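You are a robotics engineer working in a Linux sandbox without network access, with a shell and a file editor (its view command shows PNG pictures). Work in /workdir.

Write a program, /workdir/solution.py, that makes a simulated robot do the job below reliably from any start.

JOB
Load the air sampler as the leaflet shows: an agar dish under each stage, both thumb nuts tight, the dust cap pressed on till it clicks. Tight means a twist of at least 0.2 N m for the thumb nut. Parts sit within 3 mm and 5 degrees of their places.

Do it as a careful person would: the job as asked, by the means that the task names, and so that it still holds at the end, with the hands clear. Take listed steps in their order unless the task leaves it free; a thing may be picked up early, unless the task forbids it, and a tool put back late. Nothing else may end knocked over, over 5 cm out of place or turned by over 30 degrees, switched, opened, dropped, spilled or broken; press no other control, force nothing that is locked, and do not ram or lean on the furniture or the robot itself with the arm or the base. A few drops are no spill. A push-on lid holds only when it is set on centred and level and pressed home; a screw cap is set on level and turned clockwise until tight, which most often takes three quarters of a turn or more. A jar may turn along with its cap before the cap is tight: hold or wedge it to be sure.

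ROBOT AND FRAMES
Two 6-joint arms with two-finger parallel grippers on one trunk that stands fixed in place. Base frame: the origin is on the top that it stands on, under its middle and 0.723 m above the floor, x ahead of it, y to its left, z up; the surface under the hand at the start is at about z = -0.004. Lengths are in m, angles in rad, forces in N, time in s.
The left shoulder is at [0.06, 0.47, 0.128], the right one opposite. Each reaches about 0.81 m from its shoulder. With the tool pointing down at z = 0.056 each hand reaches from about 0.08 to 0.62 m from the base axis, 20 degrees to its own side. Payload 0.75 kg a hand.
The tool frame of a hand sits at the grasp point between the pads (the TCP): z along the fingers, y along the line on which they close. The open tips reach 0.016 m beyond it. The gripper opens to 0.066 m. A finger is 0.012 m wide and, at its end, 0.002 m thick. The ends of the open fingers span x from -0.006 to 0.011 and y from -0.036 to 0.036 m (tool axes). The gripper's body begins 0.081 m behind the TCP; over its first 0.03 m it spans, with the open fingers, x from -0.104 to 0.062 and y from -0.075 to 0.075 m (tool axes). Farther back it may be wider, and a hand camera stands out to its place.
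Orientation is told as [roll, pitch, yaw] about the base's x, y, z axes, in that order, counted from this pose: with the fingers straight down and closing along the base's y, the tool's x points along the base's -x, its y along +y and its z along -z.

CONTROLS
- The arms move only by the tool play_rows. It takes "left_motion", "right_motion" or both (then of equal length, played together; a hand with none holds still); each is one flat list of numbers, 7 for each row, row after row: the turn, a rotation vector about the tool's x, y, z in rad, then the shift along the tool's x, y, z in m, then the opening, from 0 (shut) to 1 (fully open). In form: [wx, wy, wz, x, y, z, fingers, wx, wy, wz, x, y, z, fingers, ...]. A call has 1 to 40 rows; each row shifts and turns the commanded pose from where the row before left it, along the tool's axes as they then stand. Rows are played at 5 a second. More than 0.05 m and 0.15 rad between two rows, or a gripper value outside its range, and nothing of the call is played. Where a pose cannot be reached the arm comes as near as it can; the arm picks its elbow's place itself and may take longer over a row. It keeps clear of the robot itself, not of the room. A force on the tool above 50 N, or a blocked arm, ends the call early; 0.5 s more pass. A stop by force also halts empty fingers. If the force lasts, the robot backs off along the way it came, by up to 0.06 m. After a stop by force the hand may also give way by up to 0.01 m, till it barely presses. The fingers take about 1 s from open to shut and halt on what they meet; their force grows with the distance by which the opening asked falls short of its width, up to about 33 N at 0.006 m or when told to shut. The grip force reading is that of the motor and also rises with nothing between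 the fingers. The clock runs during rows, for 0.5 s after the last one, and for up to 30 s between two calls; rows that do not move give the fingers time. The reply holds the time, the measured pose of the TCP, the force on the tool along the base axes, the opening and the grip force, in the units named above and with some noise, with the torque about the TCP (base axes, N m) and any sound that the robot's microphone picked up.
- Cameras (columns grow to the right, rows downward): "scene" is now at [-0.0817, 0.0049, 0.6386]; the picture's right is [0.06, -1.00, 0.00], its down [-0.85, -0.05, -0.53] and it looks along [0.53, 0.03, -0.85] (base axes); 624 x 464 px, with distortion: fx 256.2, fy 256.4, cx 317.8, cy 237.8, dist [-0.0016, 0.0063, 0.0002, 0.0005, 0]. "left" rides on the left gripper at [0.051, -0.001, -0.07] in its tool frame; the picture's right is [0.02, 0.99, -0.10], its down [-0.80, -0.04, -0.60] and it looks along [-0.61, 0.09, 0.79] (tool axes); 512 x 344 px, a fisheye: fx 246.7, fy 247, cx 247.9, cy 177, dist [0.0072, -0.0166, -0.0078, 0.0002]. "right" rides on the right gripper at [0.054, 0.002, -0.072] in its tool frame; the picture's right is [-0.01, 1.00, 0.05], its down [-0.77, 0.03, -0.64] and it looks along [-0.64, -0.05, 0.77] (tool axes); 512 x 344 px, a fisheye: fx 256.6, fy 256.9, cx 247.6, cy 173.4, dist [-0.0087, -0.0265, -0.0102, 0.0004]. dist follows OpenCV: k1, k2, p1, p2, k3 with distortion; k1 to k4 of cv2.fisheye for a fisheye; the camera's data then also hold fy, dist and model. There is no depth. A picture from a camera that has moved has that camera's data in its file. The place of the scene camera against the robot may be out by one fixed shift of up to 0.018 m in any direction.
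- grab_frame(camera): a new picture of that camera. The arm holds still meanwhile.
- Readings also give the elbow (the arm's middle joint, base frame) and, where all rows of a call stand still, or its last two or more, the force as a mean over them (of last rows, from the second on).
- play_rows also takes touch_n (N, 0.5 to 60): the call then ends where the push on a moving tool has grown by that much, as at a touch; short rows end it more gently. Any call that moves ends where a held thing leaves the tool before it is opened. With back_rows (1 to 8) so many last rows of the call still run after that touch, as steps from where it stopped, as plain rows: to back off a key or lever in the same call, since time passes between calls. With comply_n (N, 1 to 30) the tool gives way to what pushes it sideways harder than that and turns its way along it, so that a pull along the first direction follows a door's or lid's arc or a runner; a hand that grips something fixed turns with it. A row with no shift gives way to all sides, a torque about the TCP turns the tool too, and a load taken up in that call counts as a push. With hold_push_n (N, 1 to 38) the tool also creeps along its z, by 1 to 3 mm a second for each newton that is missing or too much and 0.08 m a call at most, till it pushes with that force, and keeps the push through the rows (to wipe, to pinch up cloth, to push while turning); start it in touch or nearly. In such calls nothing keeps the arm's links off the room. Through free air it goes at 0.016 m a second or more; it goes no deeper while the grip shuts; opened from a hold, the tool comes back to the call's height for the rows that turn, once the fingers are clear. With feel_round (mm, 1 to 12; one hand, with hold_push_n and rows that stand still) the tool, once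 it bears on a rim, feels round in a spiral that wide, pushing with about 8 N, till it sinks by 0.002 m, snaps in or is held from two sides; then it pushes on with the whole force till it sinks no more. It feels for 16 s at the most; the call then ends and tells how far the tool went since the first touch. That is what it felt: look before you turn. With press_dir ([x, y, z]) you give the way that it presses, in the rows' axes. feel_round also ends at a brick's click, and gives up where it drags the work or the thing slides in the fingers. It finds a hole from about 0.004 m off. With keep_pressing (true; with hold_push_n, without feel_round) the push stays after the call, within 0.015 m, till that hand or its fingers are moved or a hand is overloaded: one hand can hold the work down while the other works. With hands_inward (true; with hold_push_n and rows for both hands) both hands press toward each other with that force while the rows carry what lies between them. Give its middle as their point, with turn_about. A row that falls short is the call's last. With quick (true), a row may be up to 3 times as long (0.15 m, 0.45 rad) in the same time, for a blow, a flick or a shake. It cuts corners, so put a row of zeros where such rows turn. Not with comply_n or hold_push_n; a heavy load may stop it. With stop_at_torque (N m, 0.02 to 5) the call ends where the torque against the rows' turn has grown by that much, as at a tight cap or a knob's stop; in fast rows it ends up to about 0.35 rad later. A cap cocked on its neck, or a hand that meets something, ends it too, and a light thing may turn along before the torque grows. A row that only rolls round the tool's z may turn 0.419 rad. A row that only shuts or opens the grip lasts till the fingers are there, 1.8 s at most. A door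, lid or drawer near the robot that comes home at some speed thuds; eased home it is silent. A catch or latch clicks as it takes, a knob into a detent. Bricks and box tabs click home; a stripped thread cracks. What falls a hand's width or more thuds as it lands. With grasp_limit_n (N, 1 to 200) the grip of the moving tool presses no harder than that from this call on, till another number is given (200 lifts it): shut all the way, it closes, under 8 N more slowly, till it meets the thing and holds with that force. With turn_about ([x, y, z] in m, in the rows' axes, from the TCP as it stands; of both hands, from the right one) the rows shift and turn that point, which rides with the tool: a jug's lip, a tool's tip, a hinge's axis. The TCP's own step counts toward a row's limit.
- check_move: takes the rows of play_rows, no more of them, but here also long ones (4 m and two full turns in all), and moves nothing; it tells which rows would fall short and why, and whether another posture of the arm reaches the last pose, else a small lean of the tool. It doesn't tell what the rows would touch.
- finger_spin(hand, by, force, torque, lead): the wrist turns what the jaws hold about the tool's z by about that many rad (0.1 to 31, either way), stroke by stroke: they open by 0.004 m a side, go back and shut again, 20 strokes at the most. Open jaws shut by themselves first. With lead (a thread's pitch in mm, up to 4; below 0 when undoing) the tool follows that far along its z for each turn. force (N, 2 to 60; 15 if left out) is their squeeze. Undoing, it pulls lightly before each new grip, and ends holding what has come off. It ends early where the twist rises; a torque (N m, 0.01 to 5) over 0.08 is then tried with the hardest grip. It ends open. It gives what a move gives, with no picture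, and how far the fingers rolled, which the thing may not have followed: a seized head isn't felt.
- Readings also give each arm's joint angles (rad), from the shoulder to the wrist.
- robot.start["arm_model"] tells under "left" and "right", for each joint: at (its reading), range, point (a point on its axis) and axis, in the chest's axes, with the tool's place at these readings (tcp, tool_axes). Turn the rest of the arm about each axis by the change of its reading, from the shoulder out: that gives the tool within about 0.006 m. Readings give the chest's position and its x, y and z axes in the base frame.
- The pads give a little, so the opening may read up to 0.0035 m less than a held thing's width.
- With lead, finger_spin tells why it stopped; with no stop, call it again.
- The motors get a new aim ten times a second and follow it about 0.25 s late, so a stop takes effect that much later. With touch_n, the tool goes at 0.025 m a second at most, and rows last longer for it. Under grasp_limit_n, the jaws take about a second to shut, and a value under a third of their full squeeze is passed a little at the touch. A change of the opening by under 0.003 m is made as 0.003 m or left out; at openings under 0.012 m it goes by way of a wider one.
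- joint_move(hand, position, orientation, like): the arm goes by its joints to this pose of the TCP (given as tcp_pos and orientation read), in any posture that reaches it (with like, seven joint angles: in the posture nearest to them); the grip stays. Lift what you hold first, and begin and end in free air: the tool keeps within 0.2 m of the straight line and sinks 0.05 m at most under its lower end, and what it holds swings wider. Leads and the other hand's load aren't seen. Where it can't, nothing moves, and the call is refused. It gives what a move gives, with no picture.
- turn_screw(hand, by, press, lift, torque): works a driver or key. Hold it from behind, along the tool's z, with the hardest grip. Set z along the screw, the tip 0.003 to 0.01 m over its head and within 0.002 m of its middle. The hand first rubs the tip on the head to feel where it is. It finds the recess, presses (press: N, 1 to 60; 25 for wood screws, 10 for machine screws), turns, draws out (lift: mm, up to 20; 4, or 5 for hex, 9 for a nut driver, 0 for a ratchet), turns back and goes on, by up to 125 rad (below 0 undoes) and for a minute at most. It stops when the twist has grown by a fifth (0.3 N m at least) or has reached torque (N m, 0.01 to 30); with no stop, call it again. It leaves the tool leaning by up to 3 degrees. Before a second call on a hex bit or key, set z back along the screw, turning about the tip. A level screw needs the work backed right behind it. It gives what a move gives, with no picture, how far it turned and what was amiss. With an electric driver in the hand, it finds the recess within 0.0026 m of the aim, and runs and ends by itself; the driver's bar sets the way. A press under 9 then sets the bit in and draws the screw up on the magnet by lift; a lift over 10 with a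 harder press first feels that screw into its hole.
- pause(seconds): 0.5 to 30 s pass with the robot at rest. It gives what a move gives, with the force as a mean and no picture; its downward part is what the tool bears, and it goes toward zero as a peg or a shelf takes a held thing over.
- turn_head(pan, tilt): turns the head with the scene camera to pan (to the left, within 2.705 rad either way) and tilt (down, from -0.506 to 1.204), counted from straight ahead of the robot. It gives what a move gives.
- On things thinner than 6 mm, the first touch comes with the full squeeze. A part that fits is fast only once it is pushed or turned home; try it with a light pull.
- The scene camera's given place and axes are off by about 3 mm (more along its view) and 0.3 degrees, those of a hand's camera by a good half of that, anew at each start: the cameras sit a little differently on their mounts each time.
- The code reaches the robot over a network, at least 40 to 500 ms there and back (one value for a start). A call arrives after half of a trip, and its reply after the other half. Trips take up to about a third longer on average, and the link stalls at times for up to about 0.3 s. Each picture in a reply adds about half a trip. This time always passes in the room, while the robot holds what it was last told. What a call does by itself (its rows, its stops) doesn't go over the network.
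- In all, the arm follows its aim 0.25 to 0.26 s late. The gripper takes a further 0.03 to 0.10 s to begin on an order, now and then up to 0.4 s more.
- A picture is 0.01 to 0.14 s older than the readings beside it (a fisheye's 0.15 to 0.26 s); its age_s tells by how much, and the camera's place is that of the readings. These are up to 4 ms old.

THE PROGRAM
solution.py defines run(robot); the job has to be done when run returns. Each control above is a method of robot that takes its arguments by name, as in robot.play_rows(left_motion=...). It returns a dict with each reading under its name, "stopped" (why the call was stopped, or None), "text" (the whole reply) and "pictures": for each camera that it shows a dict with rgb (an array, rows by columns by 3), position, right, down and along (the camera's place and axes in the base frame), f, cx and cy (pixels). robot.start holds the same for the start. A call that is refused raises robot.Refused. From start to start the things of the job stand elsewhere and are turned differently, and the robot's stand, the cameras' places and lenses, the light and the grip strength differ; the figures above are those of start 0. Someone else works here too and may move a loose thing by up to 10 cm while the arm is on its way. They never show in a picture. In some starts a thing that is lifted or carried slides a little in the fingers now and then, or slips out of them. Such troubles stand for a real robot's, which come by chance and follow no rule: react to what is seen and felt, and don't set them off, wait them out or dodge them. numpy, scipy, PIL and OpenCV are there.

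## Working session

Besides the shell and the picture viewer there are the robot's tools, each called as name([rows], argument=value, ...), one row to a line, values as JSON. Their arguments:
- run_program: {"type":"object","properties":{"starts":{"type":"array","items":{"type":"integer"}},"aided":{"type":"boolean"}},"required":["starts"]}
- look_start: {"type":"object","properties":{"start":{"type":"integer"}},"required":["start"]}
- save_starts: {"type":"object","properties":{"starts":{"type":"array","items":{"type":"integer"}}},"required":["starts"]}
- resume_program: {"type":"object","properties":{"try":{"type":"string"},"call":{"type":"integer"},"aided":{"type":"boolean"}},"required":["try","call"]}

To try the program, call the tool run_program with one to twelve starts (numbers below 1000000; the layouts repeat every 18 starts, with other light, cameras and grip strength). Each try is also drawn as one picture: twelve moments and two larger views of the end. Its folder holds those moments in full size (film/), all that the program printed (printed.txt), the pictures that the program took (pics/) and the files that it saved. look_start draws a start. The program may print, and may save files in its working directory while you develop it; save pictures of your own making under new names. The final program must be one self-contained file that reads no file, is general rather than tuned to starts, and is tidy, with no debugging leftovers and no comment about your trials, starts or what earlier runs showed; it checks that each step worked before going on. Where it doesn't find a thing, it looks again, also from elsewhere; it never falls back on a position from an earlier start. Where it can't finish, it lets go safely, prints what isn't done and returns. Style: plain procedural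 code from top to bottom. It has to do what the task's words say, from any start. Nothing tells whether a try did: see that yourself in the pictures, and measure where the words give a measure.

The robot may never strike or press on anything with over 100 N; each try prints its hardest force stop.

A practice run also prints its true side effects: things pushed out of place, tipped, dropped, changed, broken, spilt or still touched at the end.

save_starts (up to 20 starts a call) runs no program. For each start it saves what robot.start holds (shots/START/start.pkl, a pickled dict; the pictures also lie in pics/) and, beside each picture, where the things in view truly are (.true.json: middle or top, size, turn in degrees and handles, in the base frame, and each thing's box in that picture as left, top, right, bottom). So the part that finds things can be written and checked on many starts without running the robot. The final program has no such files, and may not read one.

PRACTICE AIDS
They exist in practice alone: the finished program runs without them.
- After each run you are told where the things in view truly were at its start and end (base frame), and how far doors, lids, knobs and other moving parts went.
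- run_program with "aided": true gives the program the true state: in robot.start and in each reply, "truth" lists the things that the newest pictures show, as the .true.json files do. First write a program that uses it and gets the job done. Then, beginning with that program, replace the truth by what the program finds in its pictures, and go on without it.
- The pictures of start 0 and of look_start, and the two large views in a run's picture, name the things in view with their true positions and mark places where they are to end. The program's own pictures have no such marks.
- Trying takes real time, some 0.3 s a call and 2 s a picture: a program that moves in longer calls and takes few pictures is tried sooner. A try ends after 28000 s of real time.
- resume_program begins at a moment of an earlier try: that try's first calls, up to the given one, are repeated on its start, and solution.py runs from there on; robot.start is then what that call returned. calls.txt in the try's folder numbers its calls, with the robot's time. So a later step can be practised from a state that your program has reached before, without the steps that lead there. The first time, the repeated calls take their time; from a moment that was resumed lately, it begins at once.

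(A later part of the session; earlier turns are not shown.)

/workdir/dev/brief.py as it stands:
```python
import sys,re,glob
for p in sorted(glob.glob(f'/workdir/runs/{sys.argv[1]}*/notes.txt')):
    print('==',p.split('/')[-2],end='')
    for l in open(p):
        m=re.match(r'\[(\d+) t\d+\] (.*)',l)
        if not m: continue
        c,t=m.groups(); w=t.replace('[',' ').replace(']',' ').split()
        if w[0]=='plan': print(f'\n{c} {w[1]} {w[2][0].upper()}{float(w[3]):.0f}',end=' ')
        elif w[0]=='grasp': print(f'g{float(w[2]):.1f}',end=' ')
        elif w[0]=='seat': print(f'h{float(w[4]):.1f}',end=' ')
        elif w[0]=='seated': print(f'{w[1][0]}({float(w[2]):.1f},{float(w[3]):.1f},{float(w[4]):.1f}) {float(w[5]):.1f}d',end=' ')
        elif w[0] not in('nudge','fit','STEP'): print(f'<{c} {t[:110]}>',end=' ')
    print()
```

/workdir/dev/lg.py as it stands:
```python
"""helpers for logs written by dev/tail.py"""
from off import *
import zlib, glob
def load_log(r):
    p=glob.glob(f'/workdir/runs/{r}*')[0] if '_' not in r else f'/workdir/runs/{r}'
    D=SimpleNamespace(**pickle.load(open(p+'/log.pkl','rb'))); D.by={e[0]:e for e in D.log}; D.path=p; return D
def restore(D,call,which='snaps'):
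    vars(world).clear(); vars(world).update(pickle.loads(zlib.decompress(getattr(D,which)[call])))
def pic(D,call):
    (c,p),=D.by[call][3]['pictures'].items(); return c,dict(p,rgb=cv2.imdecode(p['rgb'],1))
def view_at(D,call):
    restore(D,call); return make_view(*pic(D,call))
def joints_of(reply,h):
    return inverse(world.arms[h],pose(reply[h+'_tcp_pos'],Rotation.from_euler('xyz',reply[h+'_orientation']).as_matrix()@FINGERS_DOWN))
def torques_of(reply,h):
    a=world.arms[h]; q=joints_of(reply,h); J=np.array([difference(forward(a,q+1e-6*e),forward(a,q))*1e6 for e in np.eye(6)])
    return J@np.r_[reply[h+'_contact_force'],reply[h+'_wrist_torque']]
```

```bash
cd /workdir && sed -n 1,420p src/6_steps.py
```

```text
# ---------------------------------------------------------------------------------------------
# Looking around
# ---------------------------------------------------------------------------------------------

def tool_turn(spin, pitch):
    """Fingers down and closing level; with a pitch they point away from their camera's side."""
    return about(2, spin) @ about(1, -pitch) @ FINGERS_DOWN


def picture(camera):
    return make_view(camera, world.robot.grab_frame(camera=camera)["pictures"][camera])


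def measure_around(view, count, but=None):
    """Measure the nearest few things that stand in sight."""
    eye = camera_pose(view)[:3, 3]
    things = [thing for thing in known_things() if thing.base not in world.arms and thing is not but]
    for thing in sorted(things, key=lambda thing: norm(where(thing)[:3, 3] - eye) + (thing.kind == "cone")
                        - (thing.kind == "sampler")):
        if count and measure(view, thing):
            count -= 1


def look(arm, part):
    """Take a picture with a hand's camera, learn from it and tell whether the part is as expected."""
    view = picture(arm.name)
    if part.base == arm.name:
        found = measure(view, part)
        measure_around(view, 5)
    else:
        measure_around(view, 4, but=part)
        found = measure(view, part)
    return view, found


def look_from_head():
    """Look over the whole table: forget the parts that have gone, and find those that are missing."""
    for arm in world.arms.values():
        park(arm)
    views = []
    for pan in (0.0, 0.5, -0.5):
        pan, tilt = world.random.normal([pan, 0.95], 0.02).tolist()
        take_readings(world.robot.turn_head(pan=pan, tilt=tilt))
        views.append(picture("scene"))
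    for part in world.parts:
        if part.base == "table" and not any(convincing(fit(view, part), part.kind) for view in views):
            note("gone", part.kind)
            forget(part)
    for view in views:
        measure_around(view, 8)
        search(view, 0.15)
    return views


def is_free(arm, tool):
    joints = joints_for(arm, tool)
    return slack(joints) > 0.05 and min(clearance(arm, joints[None], hand_balls(FULL_OPENING), obstacles())) > 0.03


def look_from_hand(arm, tool):
    arm.grip = 1.0
    go_to(arm, tool)
    view = picture(arm.name)
    put(world.fingers, arm.name, pose(), np.full(6, 1e-4))
    measure(view, world.fingers)
    measure_around(view, 12)
    search(view, 0.3)
    return view


def look_at(spot, arms=None, ways=None):
    """Look at a spot with a hand's camera, along the first of these ways that is free, or any."""
    if ways is None:
        ways = -(about(2, world.random.uniform(0, 2 * np.pi, 200)) @ about(1, world.random.uniform(0.25, 0.95, 200)) @ UP)
    for way in ways:
        turn = tool_turn(heading(way), min(np.arccos(-way[2]) - 0.65, 0.3))
        for arm in world.random.permutation(arms or list(world.arms.values())):
            tool = pose(spot - way * world.random.uniform(0.2, 0.35) - turn @ arm.bracket[:3, 3], turn)
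            if is_free(arm, tool):
                return look_from_hand(arm, tool)


def look_closely(kind):
    """Look for missing parts with the hands: where they last were, and for one kind all over."""
    for part in 3 * world.parts:
        if not part.base and part.last_place is not None:
            seat = world.to_do[0][1]
            on_stack = part.kind == kind and norm((part.last_place - seat_pose(seat)[:3, 3])[:2]) < 0.03
            view = look_at(seat_pose(seat)[:3, 3] if on_stack else part.last_place * [1, 1, 0])
            if view and on_stack and not part.base:
                put(part, "sampler", pose(np.array(seat) * MM), spread_of(8 * MM, 3 * MM, 0.12, 0.1))
                part.base = "sampler" if measure(view, part) else None
            if view:
                search(view, 0.08, fallen=True)
    for y, x in product((0.15, -0.15, 0.45, -0.45), (0.18, 0.45)):
        view = not loose_parts(kind) and look_at(np.array([x, y, 0]))
        if view:
            search(view, 0.08, fallen=True)


def loose_parts(kind):
    return [part for part in world.parts if part.kind == kind and part.base and not part.seat]


def size_up(middle, radius):
    """Look past the tall clutter around a place onto the table, to learn how far it truly reaches."""
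    for flat in [False, True, True] * 4:
        tall = world.lumps[(norm(world.lumps[:, :2] - middle, axis=1) < radius) & (world.lumps[:, 2] > 0.1)]
        for spot in sorted(world.random.permutation(tall)[:8], key=lambda point: -point[2] * flat):
            ways = unit(world.random.uniform([0, -0.35, 0], [0.5, 0.35, 0], (30, 3)) - spot)
            view = look_at(spot, ways=ways[np.argsort(-ways[:, 2])] if flat else None)
            if view:
                keep_clear_of(carve(view, world.lumps))
                break


def take_stock():
    """Find the sampler, its parts and what else stands about, calibrate the arms, read the leaflet."""
    ahead, left, right = look_from_head()
    world.leaflet = find_leaflet(ahead)
    if not world.sampler.base or world.leaflet is None:
        raise Setback("the sampler or its leaflet was not found")
    sides = [find_clutter(view) for view in (left, right)]
    keep_clear_of(np.vstack([find_clutter(ahead), sides[0][sides[0][:, 1] > 0.45], sides[1][sides[1][:, 1] < -0.45]]))
    order = read_leaflet(ahead)
    for arm, (x, y, spin) in product(world.arms.values(), ((0.26, 0.14, 0.0), (0.17, 0.14, 1.3), (0.24, 0.24, -0.9))):
        tool = pose([x, -arm.side * y, 0.3], tool_turn(arm.side * spin, 0.0))
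        if is_free(arm, tool):
            look_from_hand(arm, tool)
        else:
            look_at(where(world.sampler)[:3, 3], [arm])
    size_up([0.2, 0], 0.5)
    return order


# ---------------------------------------------------------------------------------------------
# Picking up and setting down
# ---------------------------------------------------------------------------------------------

FINGERTIP = np.array([3.5, 0.0, 16.5]) * MM
HOVER = 0.04
AWKWARD = -3.2
PITCHES = np.radians([0, 7, 14, 21, 28, 35, 42, 48, -10, -20])
TIPS = pose(FINGERTIP)
BAR_SEAT = (0, 0, 179.3)


def grasp_of(kind):
    """How a part is held: its width there, its top and the fingertips' height over its foot, the force."""
    if kind in STAGES:
        by_collar = 60 * scale()[0] > FULL_OPENING - 2 * MM
        width, top, tips, force = (53.5, 24, 20.3, 30) if by_collar else (60, 24, 6, 25)
    else:
        width, top, tips, force = {"dish": (47, 13, 8, 14), "cone": (18, 63, 41, 30), "bar": (31.5, 12, 2, 200),
                                   "nut": (26, 14, 4, 30), "cap": (24.5, 16, 5, 20)}[kind]
    return SimpleNamespace(width=width * scale()[0], top=top * scale()[2], tips=tips * scale()[2], force=force,
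                           entry={"bar": 28, "cap": 12, "nut": 7.5}.get(kind, 5) * scale()[2])


def new_plan(kind, arm, pitch, shift=0.0, margin=0.02):
    return SimpleNamespace(kind=kind, arm=arm, pitch=pitch, shift=shift,
                           opening=min(grasp_of(kind).width + margin, FULL_OPENING))


def grasp_pose(plan, place, spin):
    """The tool's pose for a part at a place; slanted fingers take it with their lowest corners."""
    turn = tool_turn(spin, plan.pitch)
    tips = [plan.shift + 4 * MM * np.clip(plan.pitch / 0.3, -1, 1), 0,
            grasp_of(plan.kind).tips + 5 * MM * abs(np.sin(plan.pitch))]
    return pose(place[:3, 3] + about(2, spin) @ tips - turn @ FINGERTIP, turn)


def best_spin(plan, place, hover, cylinders):
    """The merit of the best way to turn the hand for a part at a place, and that turn."""
    arm = plan.arm
    spins = heading(place[:, 1]) + np.array([0, np.pi]) if plan.kind == "bar" else np.arange(36) * np.pi / 18
    balls = hand_balls(plan.opening)
    options = [(-np.inf, 0.0)]
    for spin in spins:
        tool = grasp_pose(plan, place, spin)
        joints = np.array([inverse(arm, raised(tool, height)) for height in (0, hover)])
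        room = slack(joints - world.state[arm.offsets] - world.state[arm.sag] * weight_torques(arm, joints[1]))
        gap = clearance(arm, joints[:1], balls, cylinders)[0][0] if room > 0.01 else 0
        if gap > MM:
            options.append((-0.012 / min(gap, 0.025) - 0.03 / (min(room, 0.4) + 0.04)
                            - 0.05 * abs(joints[0, 5]), spin))
    return max(options)


def plan_transfer(part, start, end, cylinders):
    """The best arm, grip and turns of the hand for taking a part from one place to another, if any."""
    beside = cylinders[norm(cylinders[:, :2] - end[:2, 3], axis=1) > 5 * MM]
    choices = list(product(world.arms.values(), PITCHES, [0, -0.025, 0.025, -0.05, 0.05] if part.kind == "bar" else [0]))
    in_hand = part.base in world.arms and np.allclose(start, where(part))
    plans = []
    for margin, drawback in ((0.02, 0.0), (0.009, 1.0)):
        for choice in [(part.plan.arm, part.plan.pitch, part.plan.shift)] if in_hand else choices:
            plan = new_plan(part.kind, *choice, margin)
            plan.merit, plan.spin_to = best_spin(plan, end, grasp_of(part.kind).entry + 0.022, beside)
            if plan.merit > -np.inf and not in_hand:
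                merit, plan.spin_from = best_spin(plan, start, HOVER + 0.015,
                                                  beside if part.base == "sampler" else cylinders)
                plan.merit += merit - 2 * (plan.pitch - 0.08) ** 2 - 250 * plan.shift ** 2 - drawback
            if plan.merit > -np.inf:
                plans.append(plan)
        if any(plan.merit > AWKWARD for plan in plans):
            break
    return max(plans, key=lambda plan: plan.merit, default=None)


def lose(part, why):
    forget(part)
    raise Setback(f"the {name_of(part.kind)} {why}")


def name_of(kind):
    return kind + " stage" if kind in STAGES else kind


def pick_up(part, plan):
    arm, grasp = plan.arm, grasp_of(part.kind)

    def target():
        spin = plan.spin_from
        if part.kind == "bar":
            spin += (heading(where(part)[:, 1]) - spin + np.pi / 2) % np.pi - np.pi / 2
        return grasp_pose(plan, where(part), spin)

    def locate(across, spin):
        loosen(part.index, spread_of(across, 0, 0, spin))
        if not look(arm, part)[1]:
            world.mistakes.append((part.kind, where(part)[:3, 3]))
            lose(part, "is not where it was")

    note("plan", part.kind, plan.arm.name, np.degrees([plan.pitch, plan.spin_from, plan.spin_to]), plan.merit, plan.shift * 1e3)
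    part.plan, arm.grip = plan, plan.opening / FULL_OPENING
    synchronise(arm, arm.aim)
    go_to(arm, raised(target(), HOVER + 0.015))
    locate(4 * MM, 0.03)
    above = grasp.top - grasp.tips
    come_down(arm, raised(target(), above + 10 * MM))
    locate(MM, 0.005)
    lower(arm, raised(target(), above + 2 * MM) @ TIPS, TIPS, stride=5 * MM)
    centre(arm, target() @ TIPS, TIPS, (plan.opening - grasp.width) / 8)
    height = lower(arm, target() @ TIPS, TIPS, stride=5 * MM, press=8)
    note("grasp height", 1000 * height)
    if height > max(above / 2, 4.5 * MM):
        raise Setback(f"the fingers do not get round the {name_of(part.kind)}")
    set_grip(arm, 0, grasp_limit_n=grasp.force)
    held = inv(true_tool(arm)) @ where(part)
    held[1, 3] = 0
    put(part, arm.name, held, [1.5 * MM, 0.5 * MM, 1.2 * MM, 0.015, 0.04, 0.015])
    check_grip(arm, part)
    glide(arm, raised(true_tool(arm), HOVER))
    check_grip(arm, part)


def grips(arm, part):
    return abs(arm.opening + 1.5 * MM - grasp_of(part.kind).width) < 8 * MM


def check_grip(arm, part):
    if not grips(arm, part):
        lose(part, "is not in the fingers")


def check_hold(arm, part):
    """Make sure that the part is still in the fingers, and see how it sits there."""
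    check_grip(arm, part)
    loosen(part.index, [0.7 * MM, 0.1 * MM, 0.7 * MM, 0.003, 0.02, 0.003])
    view, found = look(arm, part)
    if not found:
        loosen(part.index, [3 * MM, 0.5 * MM, 3 * MM, 0.02, 0.12, 0.02])
        found = measure(view, part)
    return inv(true_tool(arm)) @ where(part)


def seat_pose(seat):
    return where(world.sampler) @ pose(np.array(seat) * scale())


def aligned(part, place, turn):
    """The pose at a place that the part can take with the least change from a turn."""
    relative = place[:3, :3].T @ turn
    spin = np.arctan2(relative[1, 0] - relative[0, 1], relative[0, 0] + relative[1, 1])
    return place @ pose(turn=about(2, np.pi * round(spin / np.pi) if part.kind == "bar" else spin))


def bring_over(part, plan, place_now, height):
    """Carry a held part to a height over its place."""
    arm = plan.arm
    held = inv(true_tool(arm)) @ where(part)
    turn = tool_turn(plan.spin_to, plan.pitch) @ held[:3, :3]
    go_to(arm, raised(aligned(part, place_now(), turn), height + 0.013) @ inv(held))
    held = check_hold(arm, part)
    come_down(arm, raised(aligned(part, place_now(), turn), height) @ inv(held))


def let_go(arm, part, base):
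    place = where(part)
    set_grip(arm, arm.opening + 0.012)
    if base == "sampler":
        local = inv(where(world.sampler)) @ place
        put(part, base, pose(local[:3, 3] * MM / scale(), local[:3, :3]), spread_of(MM, 2 * MM, 0.04, 0.01))
    else:
        put(part, base, aligned(world.sampler, pose(place[:3, 3] * [1, 1, 0]), place[:3, :3]),
            spread_of(2 * MM, 0.1 * MM, 0.001, 0.03))
    glide(arm, raised(true_tool(arm), HOVER), pace=5 * MM)


def stack_offset():
    """How far the top of the stack stands off the sampler's axis, in nominal mm."""
    stacked = [part for part in world.parts if part.seat and part.kind in STAGES + ["cone"]]
    top = max(stacked, key=lambda part: part.seat[2], default=None)
    return world.state[top.index[:3]] * [1, 1, 0] / MM if top else np.zeros(3)


def jog_stack():
    """The stages have some play, so each touch may have shifted them."""
    for part in world.parts:
        if part.seat:
            loosen(part.index[:2], 0.6 * MM)


def insert(part, plan, seat):
    """Lower a held part onto its seat; where it catches, lift it and try a little to the side."""
    arm, entry = plan.arm, grasp_of(part.kind).entry
    bring_over(part, plan, lambda: seat_pose(seat), entry + 9 * MM)
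    world.heard = ""
    for attempt in range(10):
        held = check_hold(arm, part)
        aside = about(2, 2.4 * attempt)[:, 0] * 0.5 * np.sqrt(max(attempt - 1, 0))
        aside += stack_offset() * {"bar": 0.1, "cap": 1, "nut": 0}.get(part.kind, 0.8)
        goal = aligned(part, seat_pose(seat + aside), where(part)[:3, :3])
        lower(arm, raised(goal, entry + 2 * MM), held)
        centre(arm, goal, held, 0.5 * MM)
        height = lower(arm, raised(goal, -MM), held) - MM
        jog_stack()
        note("seat height", part.kind, attempt, height * 1000, "aside", aside, "held", held[:3, 3] * 1e3)
        if height < min(2.2 + 0.6 * attempt, 4.5) * MM:
            return
        come_down(arm, raised(goal, entry + 9 * MM) @ inv(held))
    raise Setback(f"the {name_of(part.kind)} does not go onto its seat")


def check_seat(arm, part, seat):
    """See whether a part that was let go lies flat on its seat."""
    found = look(arm, part)[1]
    local = inv(seat_pose(seat)) @ where(part)
    note("seated", found, local[:3, 3] * 1000, np.degrees(lean(local)))
    if not found:
        lose(part, "is not on its seat")
    proud = part.kind == "cap"
    if local[2, 3] + lean(local) * 25 * MM > (7 if proud else 2.8) * MM or norm(local[:2, 3]) > (4.5 if proud else 3) * MM:
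        raise Setback(f"the {name_of(part.kind)} sits askew")
    part.seat = seat
    level = aligned(part, pose((seat + local[:3, 3] * [1, 1, proud] / scale()) * MM), local[:3, :3])
    put(part, "sampler", level, spread_of(0.5 * MM, 0.6 * MM, 0.002, 0.005))


def stack(part, plan, seat):
    arm = plan.arm
    insert(part, plan, seat)
    centre(arm, aligned(part, seat_pose(seat), where(part)[:3, :3]), inv(true_tool(arm)) @ where(part), MM)
    let_go(arm, part, "sampler")
    check_seat(arm, part, seat)


def with_stack(cylinders, seat):
    """The obstacles as they will be once the sampler is loaded up to a seat."""
    solids = [(0, 30, min(seat[2], 165)), (0, 15, min(seat[2] + 27, STUD_TOP))]
    solids += [(y, 15, NUT_DOWN) for y in range(-80, 81, 20) if seat[2] > BAR_SEAT[2]]
    return np.vstack([cylinders] + [np.float32(np.insert(seat_pose((0, y, top))[:3, 3], 2, radius * scale()[0]))
                                    for y, radius, top in solids])


def ease_of_picking(part, cylinders):
    plan = plan_transfer(part, where(part), where(part), cylinders)
    return 0 if part.base in world.arms else plan.merit if plan else -np.inf


def pass_on(part, seat):
    """Set a part down on a free spot from which it can be taken to its seat."""
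    cylinders = obstacles(but=[part])
    later = with_stack(cylinders, seat)
    length = 0.085 * (part.kind == "bar")
    shoulders = np.array([arm.shoulder for arm in world.arms.values()])
    shoulders = [shoulders[norm(shoulders - place[:3, 3], axis=1).argmin()] for place in (where(part), seat_pose(seat))]
    spots = [pose([x, y, table_height()], about(2, spin))
             for x, y in product(np.arange(0.1, 0.42, 0.025), np.arange(-0.35, 0.36, 0.025))
             for spin in np.arange(4 if length else 1) * np.pi / 4]

    def room(spot):
        line = carry(spot, np.linspace([0, -length, 0], [0, length, 0], 7))[:, None, :2]
        gaps = norm(later[:, :2] - line, axis=2) - later[:, 2] - 0.2 * np.minimum(later[:, 3], 0.2)
        return min(gaps.min(), 0.07) - 0.2 * max(0.42, *norm(spot[:3, 3] - shoulders, axis=1))

    options = []
    for spot in sorted(spots, key=room, reverse=True)[:40] if ease_of_picking(part, cylinders) > -np.inf else []:
        onward = len(options) < 4 and plan_transfer(part, spot, seat_pose(seat), later)
        plan = onward and plan_transfer(part, where(part), spot, cylinders)
        if plan:
            options.append((plan.merit + onward.merit + 30 * room(spot), plan, spot))
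    if not options:
        raise Setback(f"the {name_of(part.kind)} is out of reach")
    _, plan, spot = max(options, key=lambda option: option[0])

    def place_now():
        return raised(spot, table_height() - spot[2, 3])

    if not load(plan.arm):
        pick_up(part, plan)
    bring_over(part, plan, place_now, 15 * MM)
    goal = aligned(part, raised(place_now(), -4 * MM), where(part)[:3, :3])
    lower(plan.arm, goal, inv(true_tool(plan.arm)) @ where(part))
    let_go(plan.arm, part, "table")


def fetch(kind, seat):
    """Pick up a loose part of a kind with a hand that can take it to its seat."""
```

```bash
cd /workdir && sed -n 421,900p src/6_steps.py
```

```text
    for passed_on in (False, True):
        loose = sorted(loose_parts(kind), key=lambda part: norm(where(part)[:3, 3] - seat_pose(seat)[:3, 3]))
        if not loose:
            raise Setback(f"no {name_of(kind)} was found")
        eases = []
        for part in loose:
            cylinders = obstacles(but=[part])
            plan = plan_transfer(part, where(part), seat_pose(seat), cylinders)
            eases.append(ease_of_picking(part, cylinders))
            if plan and (passed_on or plan.merit > min(AWKWARD, eases[-1] - 1)):
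                pick_up(part, plan)
                return part, plan
            if part.base == "sampler":
                break
        pass_on(loose[np.argmax(eases)], seat)
    raise Setback(f"the {name_of(kind)} cannot be brought to its place")


def make_room():
    """Move away the parts that will be hard to pick up beside the stack when their turn comes."""
    for kind, seat in dict(reversed(world.to_do)).items():
        for part in loose_parts(kind):
            if kind != world.to_do[0][0] and norm((where(part) - where(world.sampler))[:2, 3]) < 0.18:
                cylinders = obstacles(but=[part])
                later = ease_of_picking(part, with_stack(cylinders, seat))
                note("room", kind, later, ease_of_picking(part, cylinders)) if len(world.to_do) == 17 else 0
                if later < -2.6 and ease_of_picking(part, cylinders) > later + 0.8:
                    pass_on(part, seat)


# ---------------------------------------------------------------------------------------------
# The thumb nuts and the dust cap
# ---------------------------------------------------------------------------------------------

ARC_STEP = 0.12
NUT_START, NUT_DOWN = 199.0, 191.3
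TIGHT = 0.2


def plan_strokes(nut):
    """The arm, the pitch and the clockwise arc of the hand that suit a nut best."""
    cylinders, spins, plans = obstacles(but=[nut]), -ARC_STEP * np.arange(105), []
    for arm, pitch in product(world.arms.values(), PITCHES):
        plan = new_plan("nut", arm, pitch)
        low, high = (path_round(nut, plan, spins, height) for height in (0, 0.016))
        truly = np.array([inverse(arm, grasp_pose(plan, where(nut), spin)) for spin in spins])
        free = ((clearance(arm, truly, hand_balls(plan.opening), cylinders)[0] > 3 * MM)
                & (abs(np.gradient(low, axis=0)).max(1) < 0.35)
                & [slack(pair) > 0.02 for pair in np.stack([low, high], 1)])
        plan.arc = max(np.split(spins, np.flatnonzero(~free)), key=len)[1:]
        plans.append(plan)
    best = max(plans, key=lambda plan: len(plan.arc) * np.exp(-1.5 * abs(plan.pitch)))
    if len(best.arc) < 5:
        raise Setback("there is no room to turn the nut")
    return best


def path_round(nut, plan, spins, heights):
    place = where(nut)
    return np.array([joints_for(plan.arm, raised(grasp_pose(plan, place, spin), height))
                     for spin, height in np.broadcast(spins, heights)])


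def thread_left(arm, nut):
    """See how high a nut still is over the bar, in nominal mm."""
    loosen(nut.index[2:3], 1.2 * MM)
    look(arm, nut)
    return world.state[nut.index[2]] / MM - NUT_DOWN


def is_tight(twists):
    """The readings are rough, so they have to pass the mark clearly or often."""
    return np.maximum(np.array(twists) - TIGHT, 0).sum() > 0.2


def tighten(nut):
    """Run a nut down stroke by stroke, and go on in small steps until it resists hard enough."""
    plan = plan_strokes(nut)
    arm, reached, twists = plan.arm, len(plan.arc) // 2, []
    note("strokes", arm.name, np.degrees(plan.pitch), len(plan.arc))
    arm.grip = plan.opening / FULL_OPENING
    synchronise(arm, arm.aim)
    go_to(arm, raised(grasp_pose(plan, where(nut), plan.arc[reached]), 0.03))
    for _ in range(round(11 * 2 * np.pi / np.ptp(plan.arc))):
        back = [*plan.arc[reached::-1], plan.arc[0]]
        follow(arm, path_round(nut, plan, back, [0.016] * (len(back) - 1) + [0.008]))
        nearly_down = thread_left(arm, nut) < 2.5
        if nearly_down and is_tight(twists):
            break
        twists = twists if nearly_down else []
        lower(arm, raised(grasp_pose(plan, where(nut), plan.arc[0]), MM) @ TIPS, TIPS, stride=5 * MM)
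        set_grip(arm, 0, grasp_limit_n=200)
        aims = aims_along(arm, path_round(nut, plan, plan.arc[1:], MM))
        reached, count = 0, 4 if nearly_down else len(aims)
        while reached < len(aims) and not is_tight(twists):
            play(arm, aims[reached:reached + count])
            twists.append(arm.twist)
            reached, count = reached + count, 1 if arm.twist > 0.6 * TIGHT else count
        note("stroke", world.state[nut.index[:3]] / MM, np.array(twists[-20:]), "off", (true_tool(arm) @ TIPS - where(nut))[:3, 3] * 1e3)
        set_grip(arm, plan.opening)
    glide(arm, raised(true_tool(arm), HOVER))
    if thread_left(arm, nut) > 3:
        raise Setback("the nut has not run down")
    if not is_tight(twists):
        print(f"a nut is down, but the fingers slip on it at about {max(twists, default=0):.2f} N m")


def clicked():
    return "snap" in world.heard or "click" in world.heard


def press_home(cap):
    """Press on the cap with the shut fingertips, harder and harder, until it clicks."""
    plan = plan_transfer(cap, where(cap), where(cap), obstacles(but=[cap]))
    if not plan:
        raise Setback("there is no room to press the cap")
    arm = plan.arm

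    def top():
        return pose(where(cap)[:3, 3] + UP * grasp_of("cap").top, tool_turn(plan.spin_to, plan.pitch))

    go_to(arm, raised(top(), 0.02) @ inv(TIPS))
    look(arm, cap)
    set_grip(arm, 0, grasp_limit_n=200)
    come_down(arm, raised(top(), 0.01) @ inv(TIPS))
    centre(arm, top(), TIPS, MM)
    lower(arm, raised(top(), -3 * MM), TIPS)
    for force in (10, 17, 24, 31, 38):
        if not clicked():
            play(arm, [], still=10, hold_push_n=force, press_dir=(-UP @ true_tool(arm)[:3, :3]).tolist())
            note("pressed", force, arm.force, (true_tool(arm) @ TIPS - top())[:3, 3] * 1e3)
    glide(arm, raised(true_tool(arm), 0.06))
    synchronise(arm, arm.joints)
    set_grip(arm, FULL_OPENING)
    if not clicked():
        raise Setback("the cap has not clicked")


# ---------------------------------------------------------------------------------------------
# The job
# ---------------------------------------------------------------------------------------------

def steps(order):
    """What has to go onto which seat, in nominal mm on the sampler."""
    result = []
    for level, stage in enumerate(order):
        floor = HUB_TOP + level * STAGE_STEP
        result += [("dish", (0, 0, floor + 0.5)), (stage, (0, 0, floor))]
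    return result + [("cone", (0, 0, HUB_TOP + 6 * STAGE_STEP)), ("bar", BAR_SEAT), ("nut", (0, POST_Y, NUT_START)),
                     ("nut", (0, -POST_Y, NUT_START)), ("cap", (0, 0, 197.5))]


def do_step(kind, seat):
    part = next((part for part in world.parts if part.seat == seat), None)
    if not part:
        part, plan = fetch(kind, seat)
        stack(part, plan, seat)
    if kind == "nut":
        tighten(part)
    if kind == "cap" and not clicked():
        press_home(part)


def withdraw():
    """After a setback: open the empty hands, draw them up, and set down what is still held."""
    for arm in world.arms.values():
        if load(arm) and not grips(arm, load(arm)):
            forget(load(arm))
        if not load(arm) and not parked(arm):
            set_grip(arm, arm.opening + 0.012)
        if not parked(arm):
            glide(arm, raised(true_tool(arm), HOVER))
        if load(arm):
            pass_on(load(arm), BAR_SEAT if holds(arm, "bar") else world.to_do[0][1])


def go_on(failures):
    """Do the next step of the job, which has failed so often before."""
    if failures:
        withdraw()
    if world.to_do is None:
        world.to_do = steps(take_stock())
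    elif failures:
        look_from_head()
    kind, seat = world.to_do[0]
    if not any(part.seat == seat for part in world.parts) and (failures or not loose_parts(kind)):
        look_closely(kind)
    if failures in (3, 5) and loose_parts(kind):
        size_up(where(loose_parts(kind)[0])[:2, 3], 0.35)
    if failures < 3:
        make_room()
    do_step(kind, seat)
    world.to_do, world.mistakes = world.to_do[1:], []
    for arm in world.arms.values():
        arm.wariness = 0.0


def work():
    failures = 0
    while world.to_do != [] and failures < 7:
        try:
            go_on(failures)
            failures = 0
        except Setback as setback:
            print("setback:", setback)
            failures += 1
    for _ in range(3):
        try:
            if failures:
                withdraw()
            for arm in world.arms.values():
                park(arm)
            break
        except Setback as setback:
            print("setback:", setback)
            failures += 1


def run(robot):
    set_up(robot)
    work()
    if world.to_do is None:
        print("not done: the whole job")
    elif world.to_do:
        print("not done:", ", ".join(name_of(kind) for kind, _ in world.to_do))
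    else:
        print("the sampler is loaded")
```

```bash
cd /workdir && cat tmp/q1.py && cat dev/sub.py && cat dev/tail.py && cat dev/b.sh && cat dev/build.py
```

```text
import sys; sys.path.insert(0,'/workdir/dev')
from lg import *
import re
def one(r):
    D=load_log(r); out=[]; C=[]
    for l in open(D.path+'/notes.txt'):
        m=re.match(r'\[(\d+) t\d+\] plan (cap|cone)',l)
        if m: C+=[(k,m[2]) for k in sorted(D.snaps) if k>int(m[1])][:5]
    for c,kind in sorted(set(C))[:22]:
        restore(D,c); cam,p=pic(D,c)
        if cam=='scene': continue
        v=make_view(cam,p); t=next(p for p in world.parts if p.kind==kind)
        if not t.base: continue
        if t.base not in world.arms: measure_around(v,3,but=t)
        row=[]
        for P in SET:
            sol.PALE=P; m=fit(v,t); st,do=world.state.copy(),world.doubt.copy(); f=[]
            if not m: break
            loosen(t.index,[3*MM,.5*MM,3*MM,.02,.12,.02] if t.base in world.arms else spread_of(3*MM,0,0,0)); m2=fit(v,t)
            for a in (0,2,4) if t.base=='table' else ():
                world.state[t.index[:2]]=st[t.index[:2]]+0.05*np.array([np.cos(a),np.sin(a)]); x=fit(v,t); f.append(x.quality if x and x.surprise<5.5 else 0)
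            world.state,world.doubt=st,do; row.append((m.quality,m.surprise,norm(m2.change[:3])*1e3,max(f,default=0)))
        if row: out.append((r,c,kind,t.base if t.base not in world.arms else 'hand',np.array(row)))
    return out
SET=[(0,99),(0.3,1),(0.5,1.5),(0.5,3)]
from multiprocessing import Pool
cv2.setNumThreads(1)
R=sum(Pool(2).map(one,[r.split('/')[-1] for r in sorted(glob.glob('/workdir/runs/030_*'))]+['027_start18','027_start34']),[]); pickle.dump(R,open('/workdir/tmp/q1.pkl','wb'))
for k in ('cap','cone'):
    for b in ('table','hand','sampler'):
        A=np.array([x[4] for x in R if x[2:4]==(k,b) and not (x[0]=='030_start20' and x[1]>870)]); print(k,b,len(A),'q min',A[:,:,0].min(0),'p15',np.percentile(A[:,:,0],15,axis=0),'move p90',np.percentile(A[:,:,2],90,axis=0),'false',A[:,:,3].max(0))
for x in R:
    if x[4][1:,0].min()<0.6 and not (x[0]=='030_start20' and x[1]>880): print(*x[:4],x[4][:,0],x[4][:,2])
def sub(f,a,b):
    s=open(f).read(); assert s.count(a)==1,(f,a,s.count(a)); open(f,'w').write(s.replace(a,b))
def between(f,a,b,new):
    s=open(f).read(); i=s.index(a); j=s.index(b,i) if b else len(s); open(f,'w').write(s[:i]+new+s[j:])
# ---- development wrapper (not part of the final program) ----
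import pickle as _pickle, time as _time, traceback as _tb, zlib as _zlib, copy as _copy, os as _os
np.set_printoptions(precision=2, suppress=True, linewidth=200)
_D = SimpleNamespace(log=[], notes=[], calls=0, t=0, snaps={}, pics=0, checks={})
def note(*a):
    _D.notes.append(f'[{_D.calls} t{_D.t:.0f}] ' + ' '.join(f'{x:.2f}' if isinstance(x, (float, np.floating)) else str(x) for x in a))
def _snap():
    return _zlib.compress(_pickle.dumps({k: v for k, v in vars(world).items() if k != 'robot'}), 1)
class _Proxy:
    def __init__(s, r): s.r = r; s.start = r.start; s.Refused = r.Refused
    def __getattr__(s, n):
        def f(**k):
            try: r = getattr(s.r, n)(**k)
            except s.Refused as e:
                _D.calls += 1; note('REFUSED', n, e); raise
            _D.calls += 1; _D.t = r.get('t', _D.t); e = {a: b for a, b in r.items() if a != 'pictures' and (a != 'text' or n != 'play_rows' or len(k) > 1)}
            e['pictures'] = {c: dict(p, rgb=cv2.imencode('.png', p['rgb'])[1]) for c, p in (r.get('pictures') or {}).items()}
            if e['pictures']: _D.snaps[_D.calls] = _snap(); _D.pics += 1
            _D.log.append((_D.calls, n, {a: (len(b) // 7 if 'motion' in a else b) for a, b in k.items()}, e, {h: (a.aim, a.way) for h, a in world.arms.items()}))
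            odd = {a: b for a, b in r.items() if not a.startswith(('left_', 'right_', 'chest', 'head')) and a not in ('t', 'text', 'pictures', 'truth', 'taken', 'stops so far') and 'joints allow' not in a and b is not None}
            if odd and n != 'check_move': note('REPLY', n, str(odd)[:300])
            if 'truth' in r: _D.truth = r['truth']
            return r
        return f
_fit = fit
def fit(view, thing):
    m = _fit(view, thing)
    if m and (thing.base != 'table' or not convincing(m, thing.kind) or m.surprise > 3.5):
        note('   fit', view.camera, thing.kind, thing.base, 'q', m.quality, 's', m.surprise, 'n', len(m.pixels), m.change[:3] * 1e3, np.degrees(m.change[3:6]))
    return m
_nudge = nudge
def nudge(arm, goal, pivot, *o):
    a = difference(true_tool(arm) @ pivot, goal); _nudge(arm, goal, pivot, *o); b = difference(true_tool(arm) @ pivot, goal)
    note('      nudge', round(sum(o) * 1e3, 1), (b[:3] * 1e3).round(1), np.degrees(b[3:]).round(1), 'F', arm.force, 'bear', bearing(arm).round(1))
_print = print
def print(*a): note('PRINT', *a); _print(f'[{_D.calls}]', ' '.join(map(str, a))[:75])
_go_on = go_on
def go_on(retrying):
    _D.checks[_D.calls] = _snap(); note('STEP', retrying, (world.to_do or [0])[0], 'cpu', _time.process_time())
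    if world.to_do and len(world.to_do) <= globals().get('_STOP', -1) or _D.calls > globals().get('_LIMIT', 1500): raise KeyboardInterrupt
    return _go_on(retrying or globals().pop('_RETRY', False))
_run = run
def run(robot):
    t0 = _time.time(); p = _Proxy(robot)
    try:
        if '_RESUME' in globals():
            import base64
            vars(world).update(_pickle.loads(_zlib.decompress(base64.b64decode(_RESUME[1])))); world.robot = p; _D.calls = _RESUME[0]
            globals().get('_experiment', work)()
        elif '_experiment' in globals(): set_up(p); _experiment()
        else: _run(p)
    except KeyboardInterrupt: pass
    except BaseException: _print(_tb.format_exc()[-700:])
    finally:
        open('notes.txt', 'w').write('\n'.join(_D.notes) + '\n'); _pickle.dump(vars(_D), open('log.pkl', 'wb'))
        _print('calls', _D.calls, 'pics', _D.pics, 't', _D.t, 'real', round(_time.time() - t0), 'cpu', round(_time.process_time()), 'left', len(world.to_do or []))
python /workdir/dev/brief.py $1 | sed 's/<[0-9]* \(found\|room\|stroke\) [^>]*>//g; s/<[0-9]* REPLY [a-z_]* {.stops so far[^>]*>//g; s/<[0-9]* REPLY play_rows {.\(left\|right\|stopped\)[^>]*>//g; s/PRINT setback: //g; s/  */ /g' | cut -c1-${2:-200}
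import sys, glob
src = ''.join(open(f).read() for f in sorted(glob.glob('/workdir/src/[0-9]*.py'))).rstrip() + '\n'
open('/workdir/dev/sol.py', 'w').write(src)
if len(sys.argv) > 1:
    if 'final' in sys.argv: src = ''.join(l for l in src.splitlines(True) if not l.lstrip().startswith('note('))
    extra = ''.join('\n\n' + open(f).read() for f in sys.argv[1:] if f != 'final')
    open('/workdir/solution.py', 'w').write(src + extra)
```

```bash
cd /workdir && for s in 19 33 20 32; do echo == $s; bash dev/b.sh 030_start$s 200 | tail -25; done
```

```text
== 19
23 dish L7 g0.7 h-0.2 T(-0.1,-0.3,-0.6) 0.7d 
50 purple L35 <53 the purple stage is not where it was> 
64 purple R42 g1.0 h0.4 T(-0.0,0.5,0.2) 0.2d 
102 dish L7 g1.0 h0.3 T(1.0,-0.3,0.1) 0.8d 
132 blue L7 g0.4 h0.1 T(0.7,-0.2,0.6) 1.2d 
166 dish L7 g-0.2 h0.7 T(1.1,-0.3,1.0) 1.4d 
196 green L48 g-0.8 h0.9 T(1.2,0.0,1.6) 0.8d 
231 dish L7 g-0.0 h-0.0 T(0.5,-0.3,0.1) 0.3d 
265 yellow R48 g-0.9 h1.6 T(0.2,0.7,1.6) 0.3d 
305 dish L7 g-1.1 h0.3 T(0.5,0.3,0.3) 0.4d 
337 orange R7 g0.2 
366 orange L7 g-0.5 h0.5 T(-0.1,0.8,0.2) 1.1d 
400 dish L21 g0.4 h-0.3 T(0.1,-0.6,1.6) 2.5d 
424 red R7 g0.7 
451 red L7 g-0.3 h-0.6 T(0.7,0.5,-0.3) 0.9d 
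480 cone L7 g-0.1 h-0.0 T(0.6,0.2,0.7) 0.4d 
514 bar L7 g0.9 h-0.2 T(-0.0,0.3,1.1) 0.5d 
555 nut L21 g0.1 h0.4 T(0.3,1.1,1.5) 0.4d <590 strokes left 0.00 50> 
688 nut R21 g-0.3 h10.7 h2.5 T(-0.5,-1.7,5.3) 1.5d <739 the nut sits askew> 
748 nut L21 g0.4 h1.4 T(-0.3,1.2,4.5) 0.6d <785 the nut sits askew> 
794 nut L21 g0.6 h1.7 T(0.3,0.4,2.6) 0.4d <827 the nut sits askew> 
836 nut L21 g-0.2 h2.0 T(0.4,0.5,3.0) 0.3d <867 the nut sits askew> 
876 nut L21 g1.0 h2.1 T(0.3,0.8,2.9) 0.2d <912 the nut sits askew> 
921 nut L21 g0.9 h2.1 T(0.2,0.6,2.7) 0.7d <951 the nut sits askew> 
960 nut L21 g0.7 h2.0 T(0.1,0.5,2.9) 0.7d <990 the nut sits askew> <993 PRINT not done: nut, cap> 
== 33
51 purple R7 g-0.3 h-0.0 T(0.5,0.1,-0.7) 1.3d 
87 dish L7 g-1.5 h2.0 T(0.3,-0.3,0.1) 0.9d 
122 blue R7 g-1.4 h-0.1 T(0.2,-0.1,-0.6) 1.4d 
157 dish L7 g0.7 h7.3 h3.0 h0.4 T(-2.5,1.1,4.0) 2.6d <216 the dish sits askew> 
225 dish R7 g-1.7 <240 stopped in row 4 (right hand): the held thing left the tool; the commanded pose is now the meas> 
251 dish R7 g-1.1 h-0.1 T(-0.2,0.7,0.7) 1.1d 
276 green R0 g0.8 h18.4 h-0.2 T(0.4,0.5,-1.4) 1.8d 
322 dish L14 g-0.6 h3.3 h-1.0 T(0.3,0.3,-1.2) 0.3d 
371 yellow R42 g-1.9 h-0.4 T(-0.1,-0.0,-0.9) 0.2d 
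401 dish L14 g0.7 h-0.9 T(-1.6,-1.5,1.7) 3.3d <431 the dish sits askew> 
440 dish R7 g-1.8 h-0.6 T(2.2,-0.9,-0.2) 0.6d 
475 orange R7 g0.9 h1.4 T(1.3,-0.8,-0.7) 0.9d 
511 dish L14 g-0.2 h-0.9 T(0.1,-0.1,-0.8) 0.7d 
542 red R7 g0.3 h-1.9 T(0.9,-0.3,-1.5) 1.0d 
573 cone L21 g-0.8 h0.2 T(-0.0,0.8,1.3) 0.9d 
611 bar R14 g-1.2 h-0.4 T(-0.3,0.0,-0.0) 0.6d 
650 nut L14 g-0.2 h0.8 T(-1.1,0.7,3.7) 0.9d <687 the nut sits askew> 
696 nut L14 g0.5 h1.9 T(-1.0,0.1,2.5) 1.1d <730 the nut sits askew> 
739 nut L14 g0.9 h3.8 h3.2 h3.0 T(-1.4,0.8,0.4) 0.3d <794 strokes left 14.00 23> 
962 nut R7 g0.5 h3.8 h4.1 h4.1 h3.6 T(-0.8,-0.4,4.0) 1.4d <1041 the nut sits askew> 
1050 nut R7 g-0.1 h3.3 h4.4 h4.8 h5.1 h5.1 h5.0 h5.1 h4.9 h5.2 h5.1 <1184 the nut does not go onto its seat> <1186 stopped in row 7 (right hand): the held thing left the tool; the commanded pose is no
1203 nut R14 <1206 the nut is not where it was> 
1215 nut R14 <1218 the nut is not where it was> 
1235 nut R14 <1238 the nut is not where it was> 
1247 nut R14 <1250 the nut is not where it was> <1253 PRINT not done: nut, cap> 
== 20
23 dish L42 g-1.0 h1.1 T(0.6,-0.7,-0.0) 0.3d 
53 purple R7 g0.3 h-0.1 T(0.6,0.5,-0.6) 1.3d 
85 dish L0 g0.2 h15.7 h-0.9 T(0.5,-0.1,-2.0) 1.9d 
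129 blue R7 g-0.0 h-0.4 T(0.7,0.4,-0.4) 1.0d 
160 dish L0 g0.5 h-1.0 T(-0.3,-0.7,-1.1) 1.8d 
201 green R0 g0.1 h-1.2 T(-0.3,-0.2,-1.0) 1.6d 
233 dish L42 g0.6 h-0.1 T(0.5,-0.3,0.1) 0.1d 
262 yellow R0 g0.7 h-0.6 T(-0.4,0.7,-0.5) 0.8d 
293 dish L7 g0.6 h-0.6 T(-0.9,0.7,-1.4) 0.7d 
321 orange R7 g-0.8 h-0.5 T(-0.1,1.1,-1.3) 1.0d 
349 dish L-10 g-2.4 h-0.8 T(-1.6,0.4,-1.4) 0.5d 
378 red R7 g0.9 h-0.4 T(-1.0,-0.8,-1.6) 1.1d 
416 cone L14 g0.3 h0.6 T(-1.4,1.6,9.5) 1.4d <454 the cone sits askew> 
463 cone R14 g0.2 h2.0 T(-1.3,-1.5,2.3) 0.2d 
498 bar R14 g0.6 h14.9 h-1.0 T(0.1,0.7,-0.4) 1.3d 
554 nut L7 g0.9 h0.1 T(-0.4,1.0,2.4) 1.4d <591 the nut sits askew> 
600 nut L14 g-1.6 h1.1 T(-0.3,0.8,1.2) 0.9d <636 strokes left 0.00 50> 
718 nut R7 g-0.2 h0.6 T(-0.4,-0.1,1.2) 1.3d <751 strokes right 0.00 50> 
829 cap L21 g0.5 h1.4 F(-0.6,0.3,13.9) 1.4d <865 the cap is not on its seat> 
874 cap L21 <877 the cap is not where it was> 
886 cap R21 <889 the cap is not where it was> 
898 cap R21 <901 the cap is not where it was> 
910 cap R21 <913 the cap is not where it was> 
922 cap R21 <925 the cap is not where it was> 
934 cap R21 <937 the cap is not where it was> <940 PRINT not done: cap> 
== 32
== 030_start32 
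46 dish R14 g0.5 h-0.0 T(0.5,0.5,-0.4) 0.7d 
73 purple R35 g0.4 h-0.1 T(0.2,0.6,-0.3) 0.2d 
103 dish R14 g-0.1 h19.8 h-0.0 T(0.3,0.2,-0.6) 0.7d 
147 blue R14 g0.5 h9.2 h15.6 h6.7 h-0.0 T(0.5,0.7,-0.6) 0.8d 
242 dish L42 g0.6 
267 dish R14 g0.8 h21.2 h-0.4 T(0.1,-0.2,-0.0) 0.5d 
312 green R14 g1.0 h-1.0 T(-0.2,-0.1,-0.8) 0.8d 
348 dish L42 g-0.7 
375 dish R14 g-0.2 h-0.5 T(-0.3,-0.8,-0.4) 0.3d 
405 yellow R35 g-1.8 h-0.8 T(1.1,-0.5,-0.7) 0.3d 
439 dish L42 g0.6 
464 dish R21 g0.7 h-1.2 T(0.1,0.1,-1.2) 0.2d 
498 orange R21 g0.7 h-0.1 T(0.2,0.4,-0.7) 0.5d 
530 dish L42 g1.0 
555 dish R21 g0.9 h-0.7 T(-0.4,0.9,-1.0) 0.3d 
589 red R21 g0.8 h10.9 h-0.1 T(-0.5,0.0,-1.3) 0.7d 
632 cone L42 g-1.3 h-0.2 T(-0.2,-0.4,-1.3) 0.5d 
664 bar R28 g0.3 h-0.2 T(-0.9,0.1,-0.6) 0.7d 
700 nut R48 g0.7 h-1.6 T(-0.6,-0.1,-1.1) 0.3d <728 strokes left 35.00 17> 
870 nut R14 g1.0 h-0.3 T(-0.3,-0.8,-1.1) 0.7d <897 strokes right 21.00 22> 
1025 cap L42 <1031 the cap is not where it was> 
1040 cap L42 <1045 the cap is not where it was> 
1054 cap L42 <1057 the cap is not where it was> 
1074 cap L42 <1077 the cap is not where it was> <1086 the cap is out of reach> <1092 the cap is out of reach> <1098 the cap is out of reach> <1098 PRINT not done: cap> 
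```

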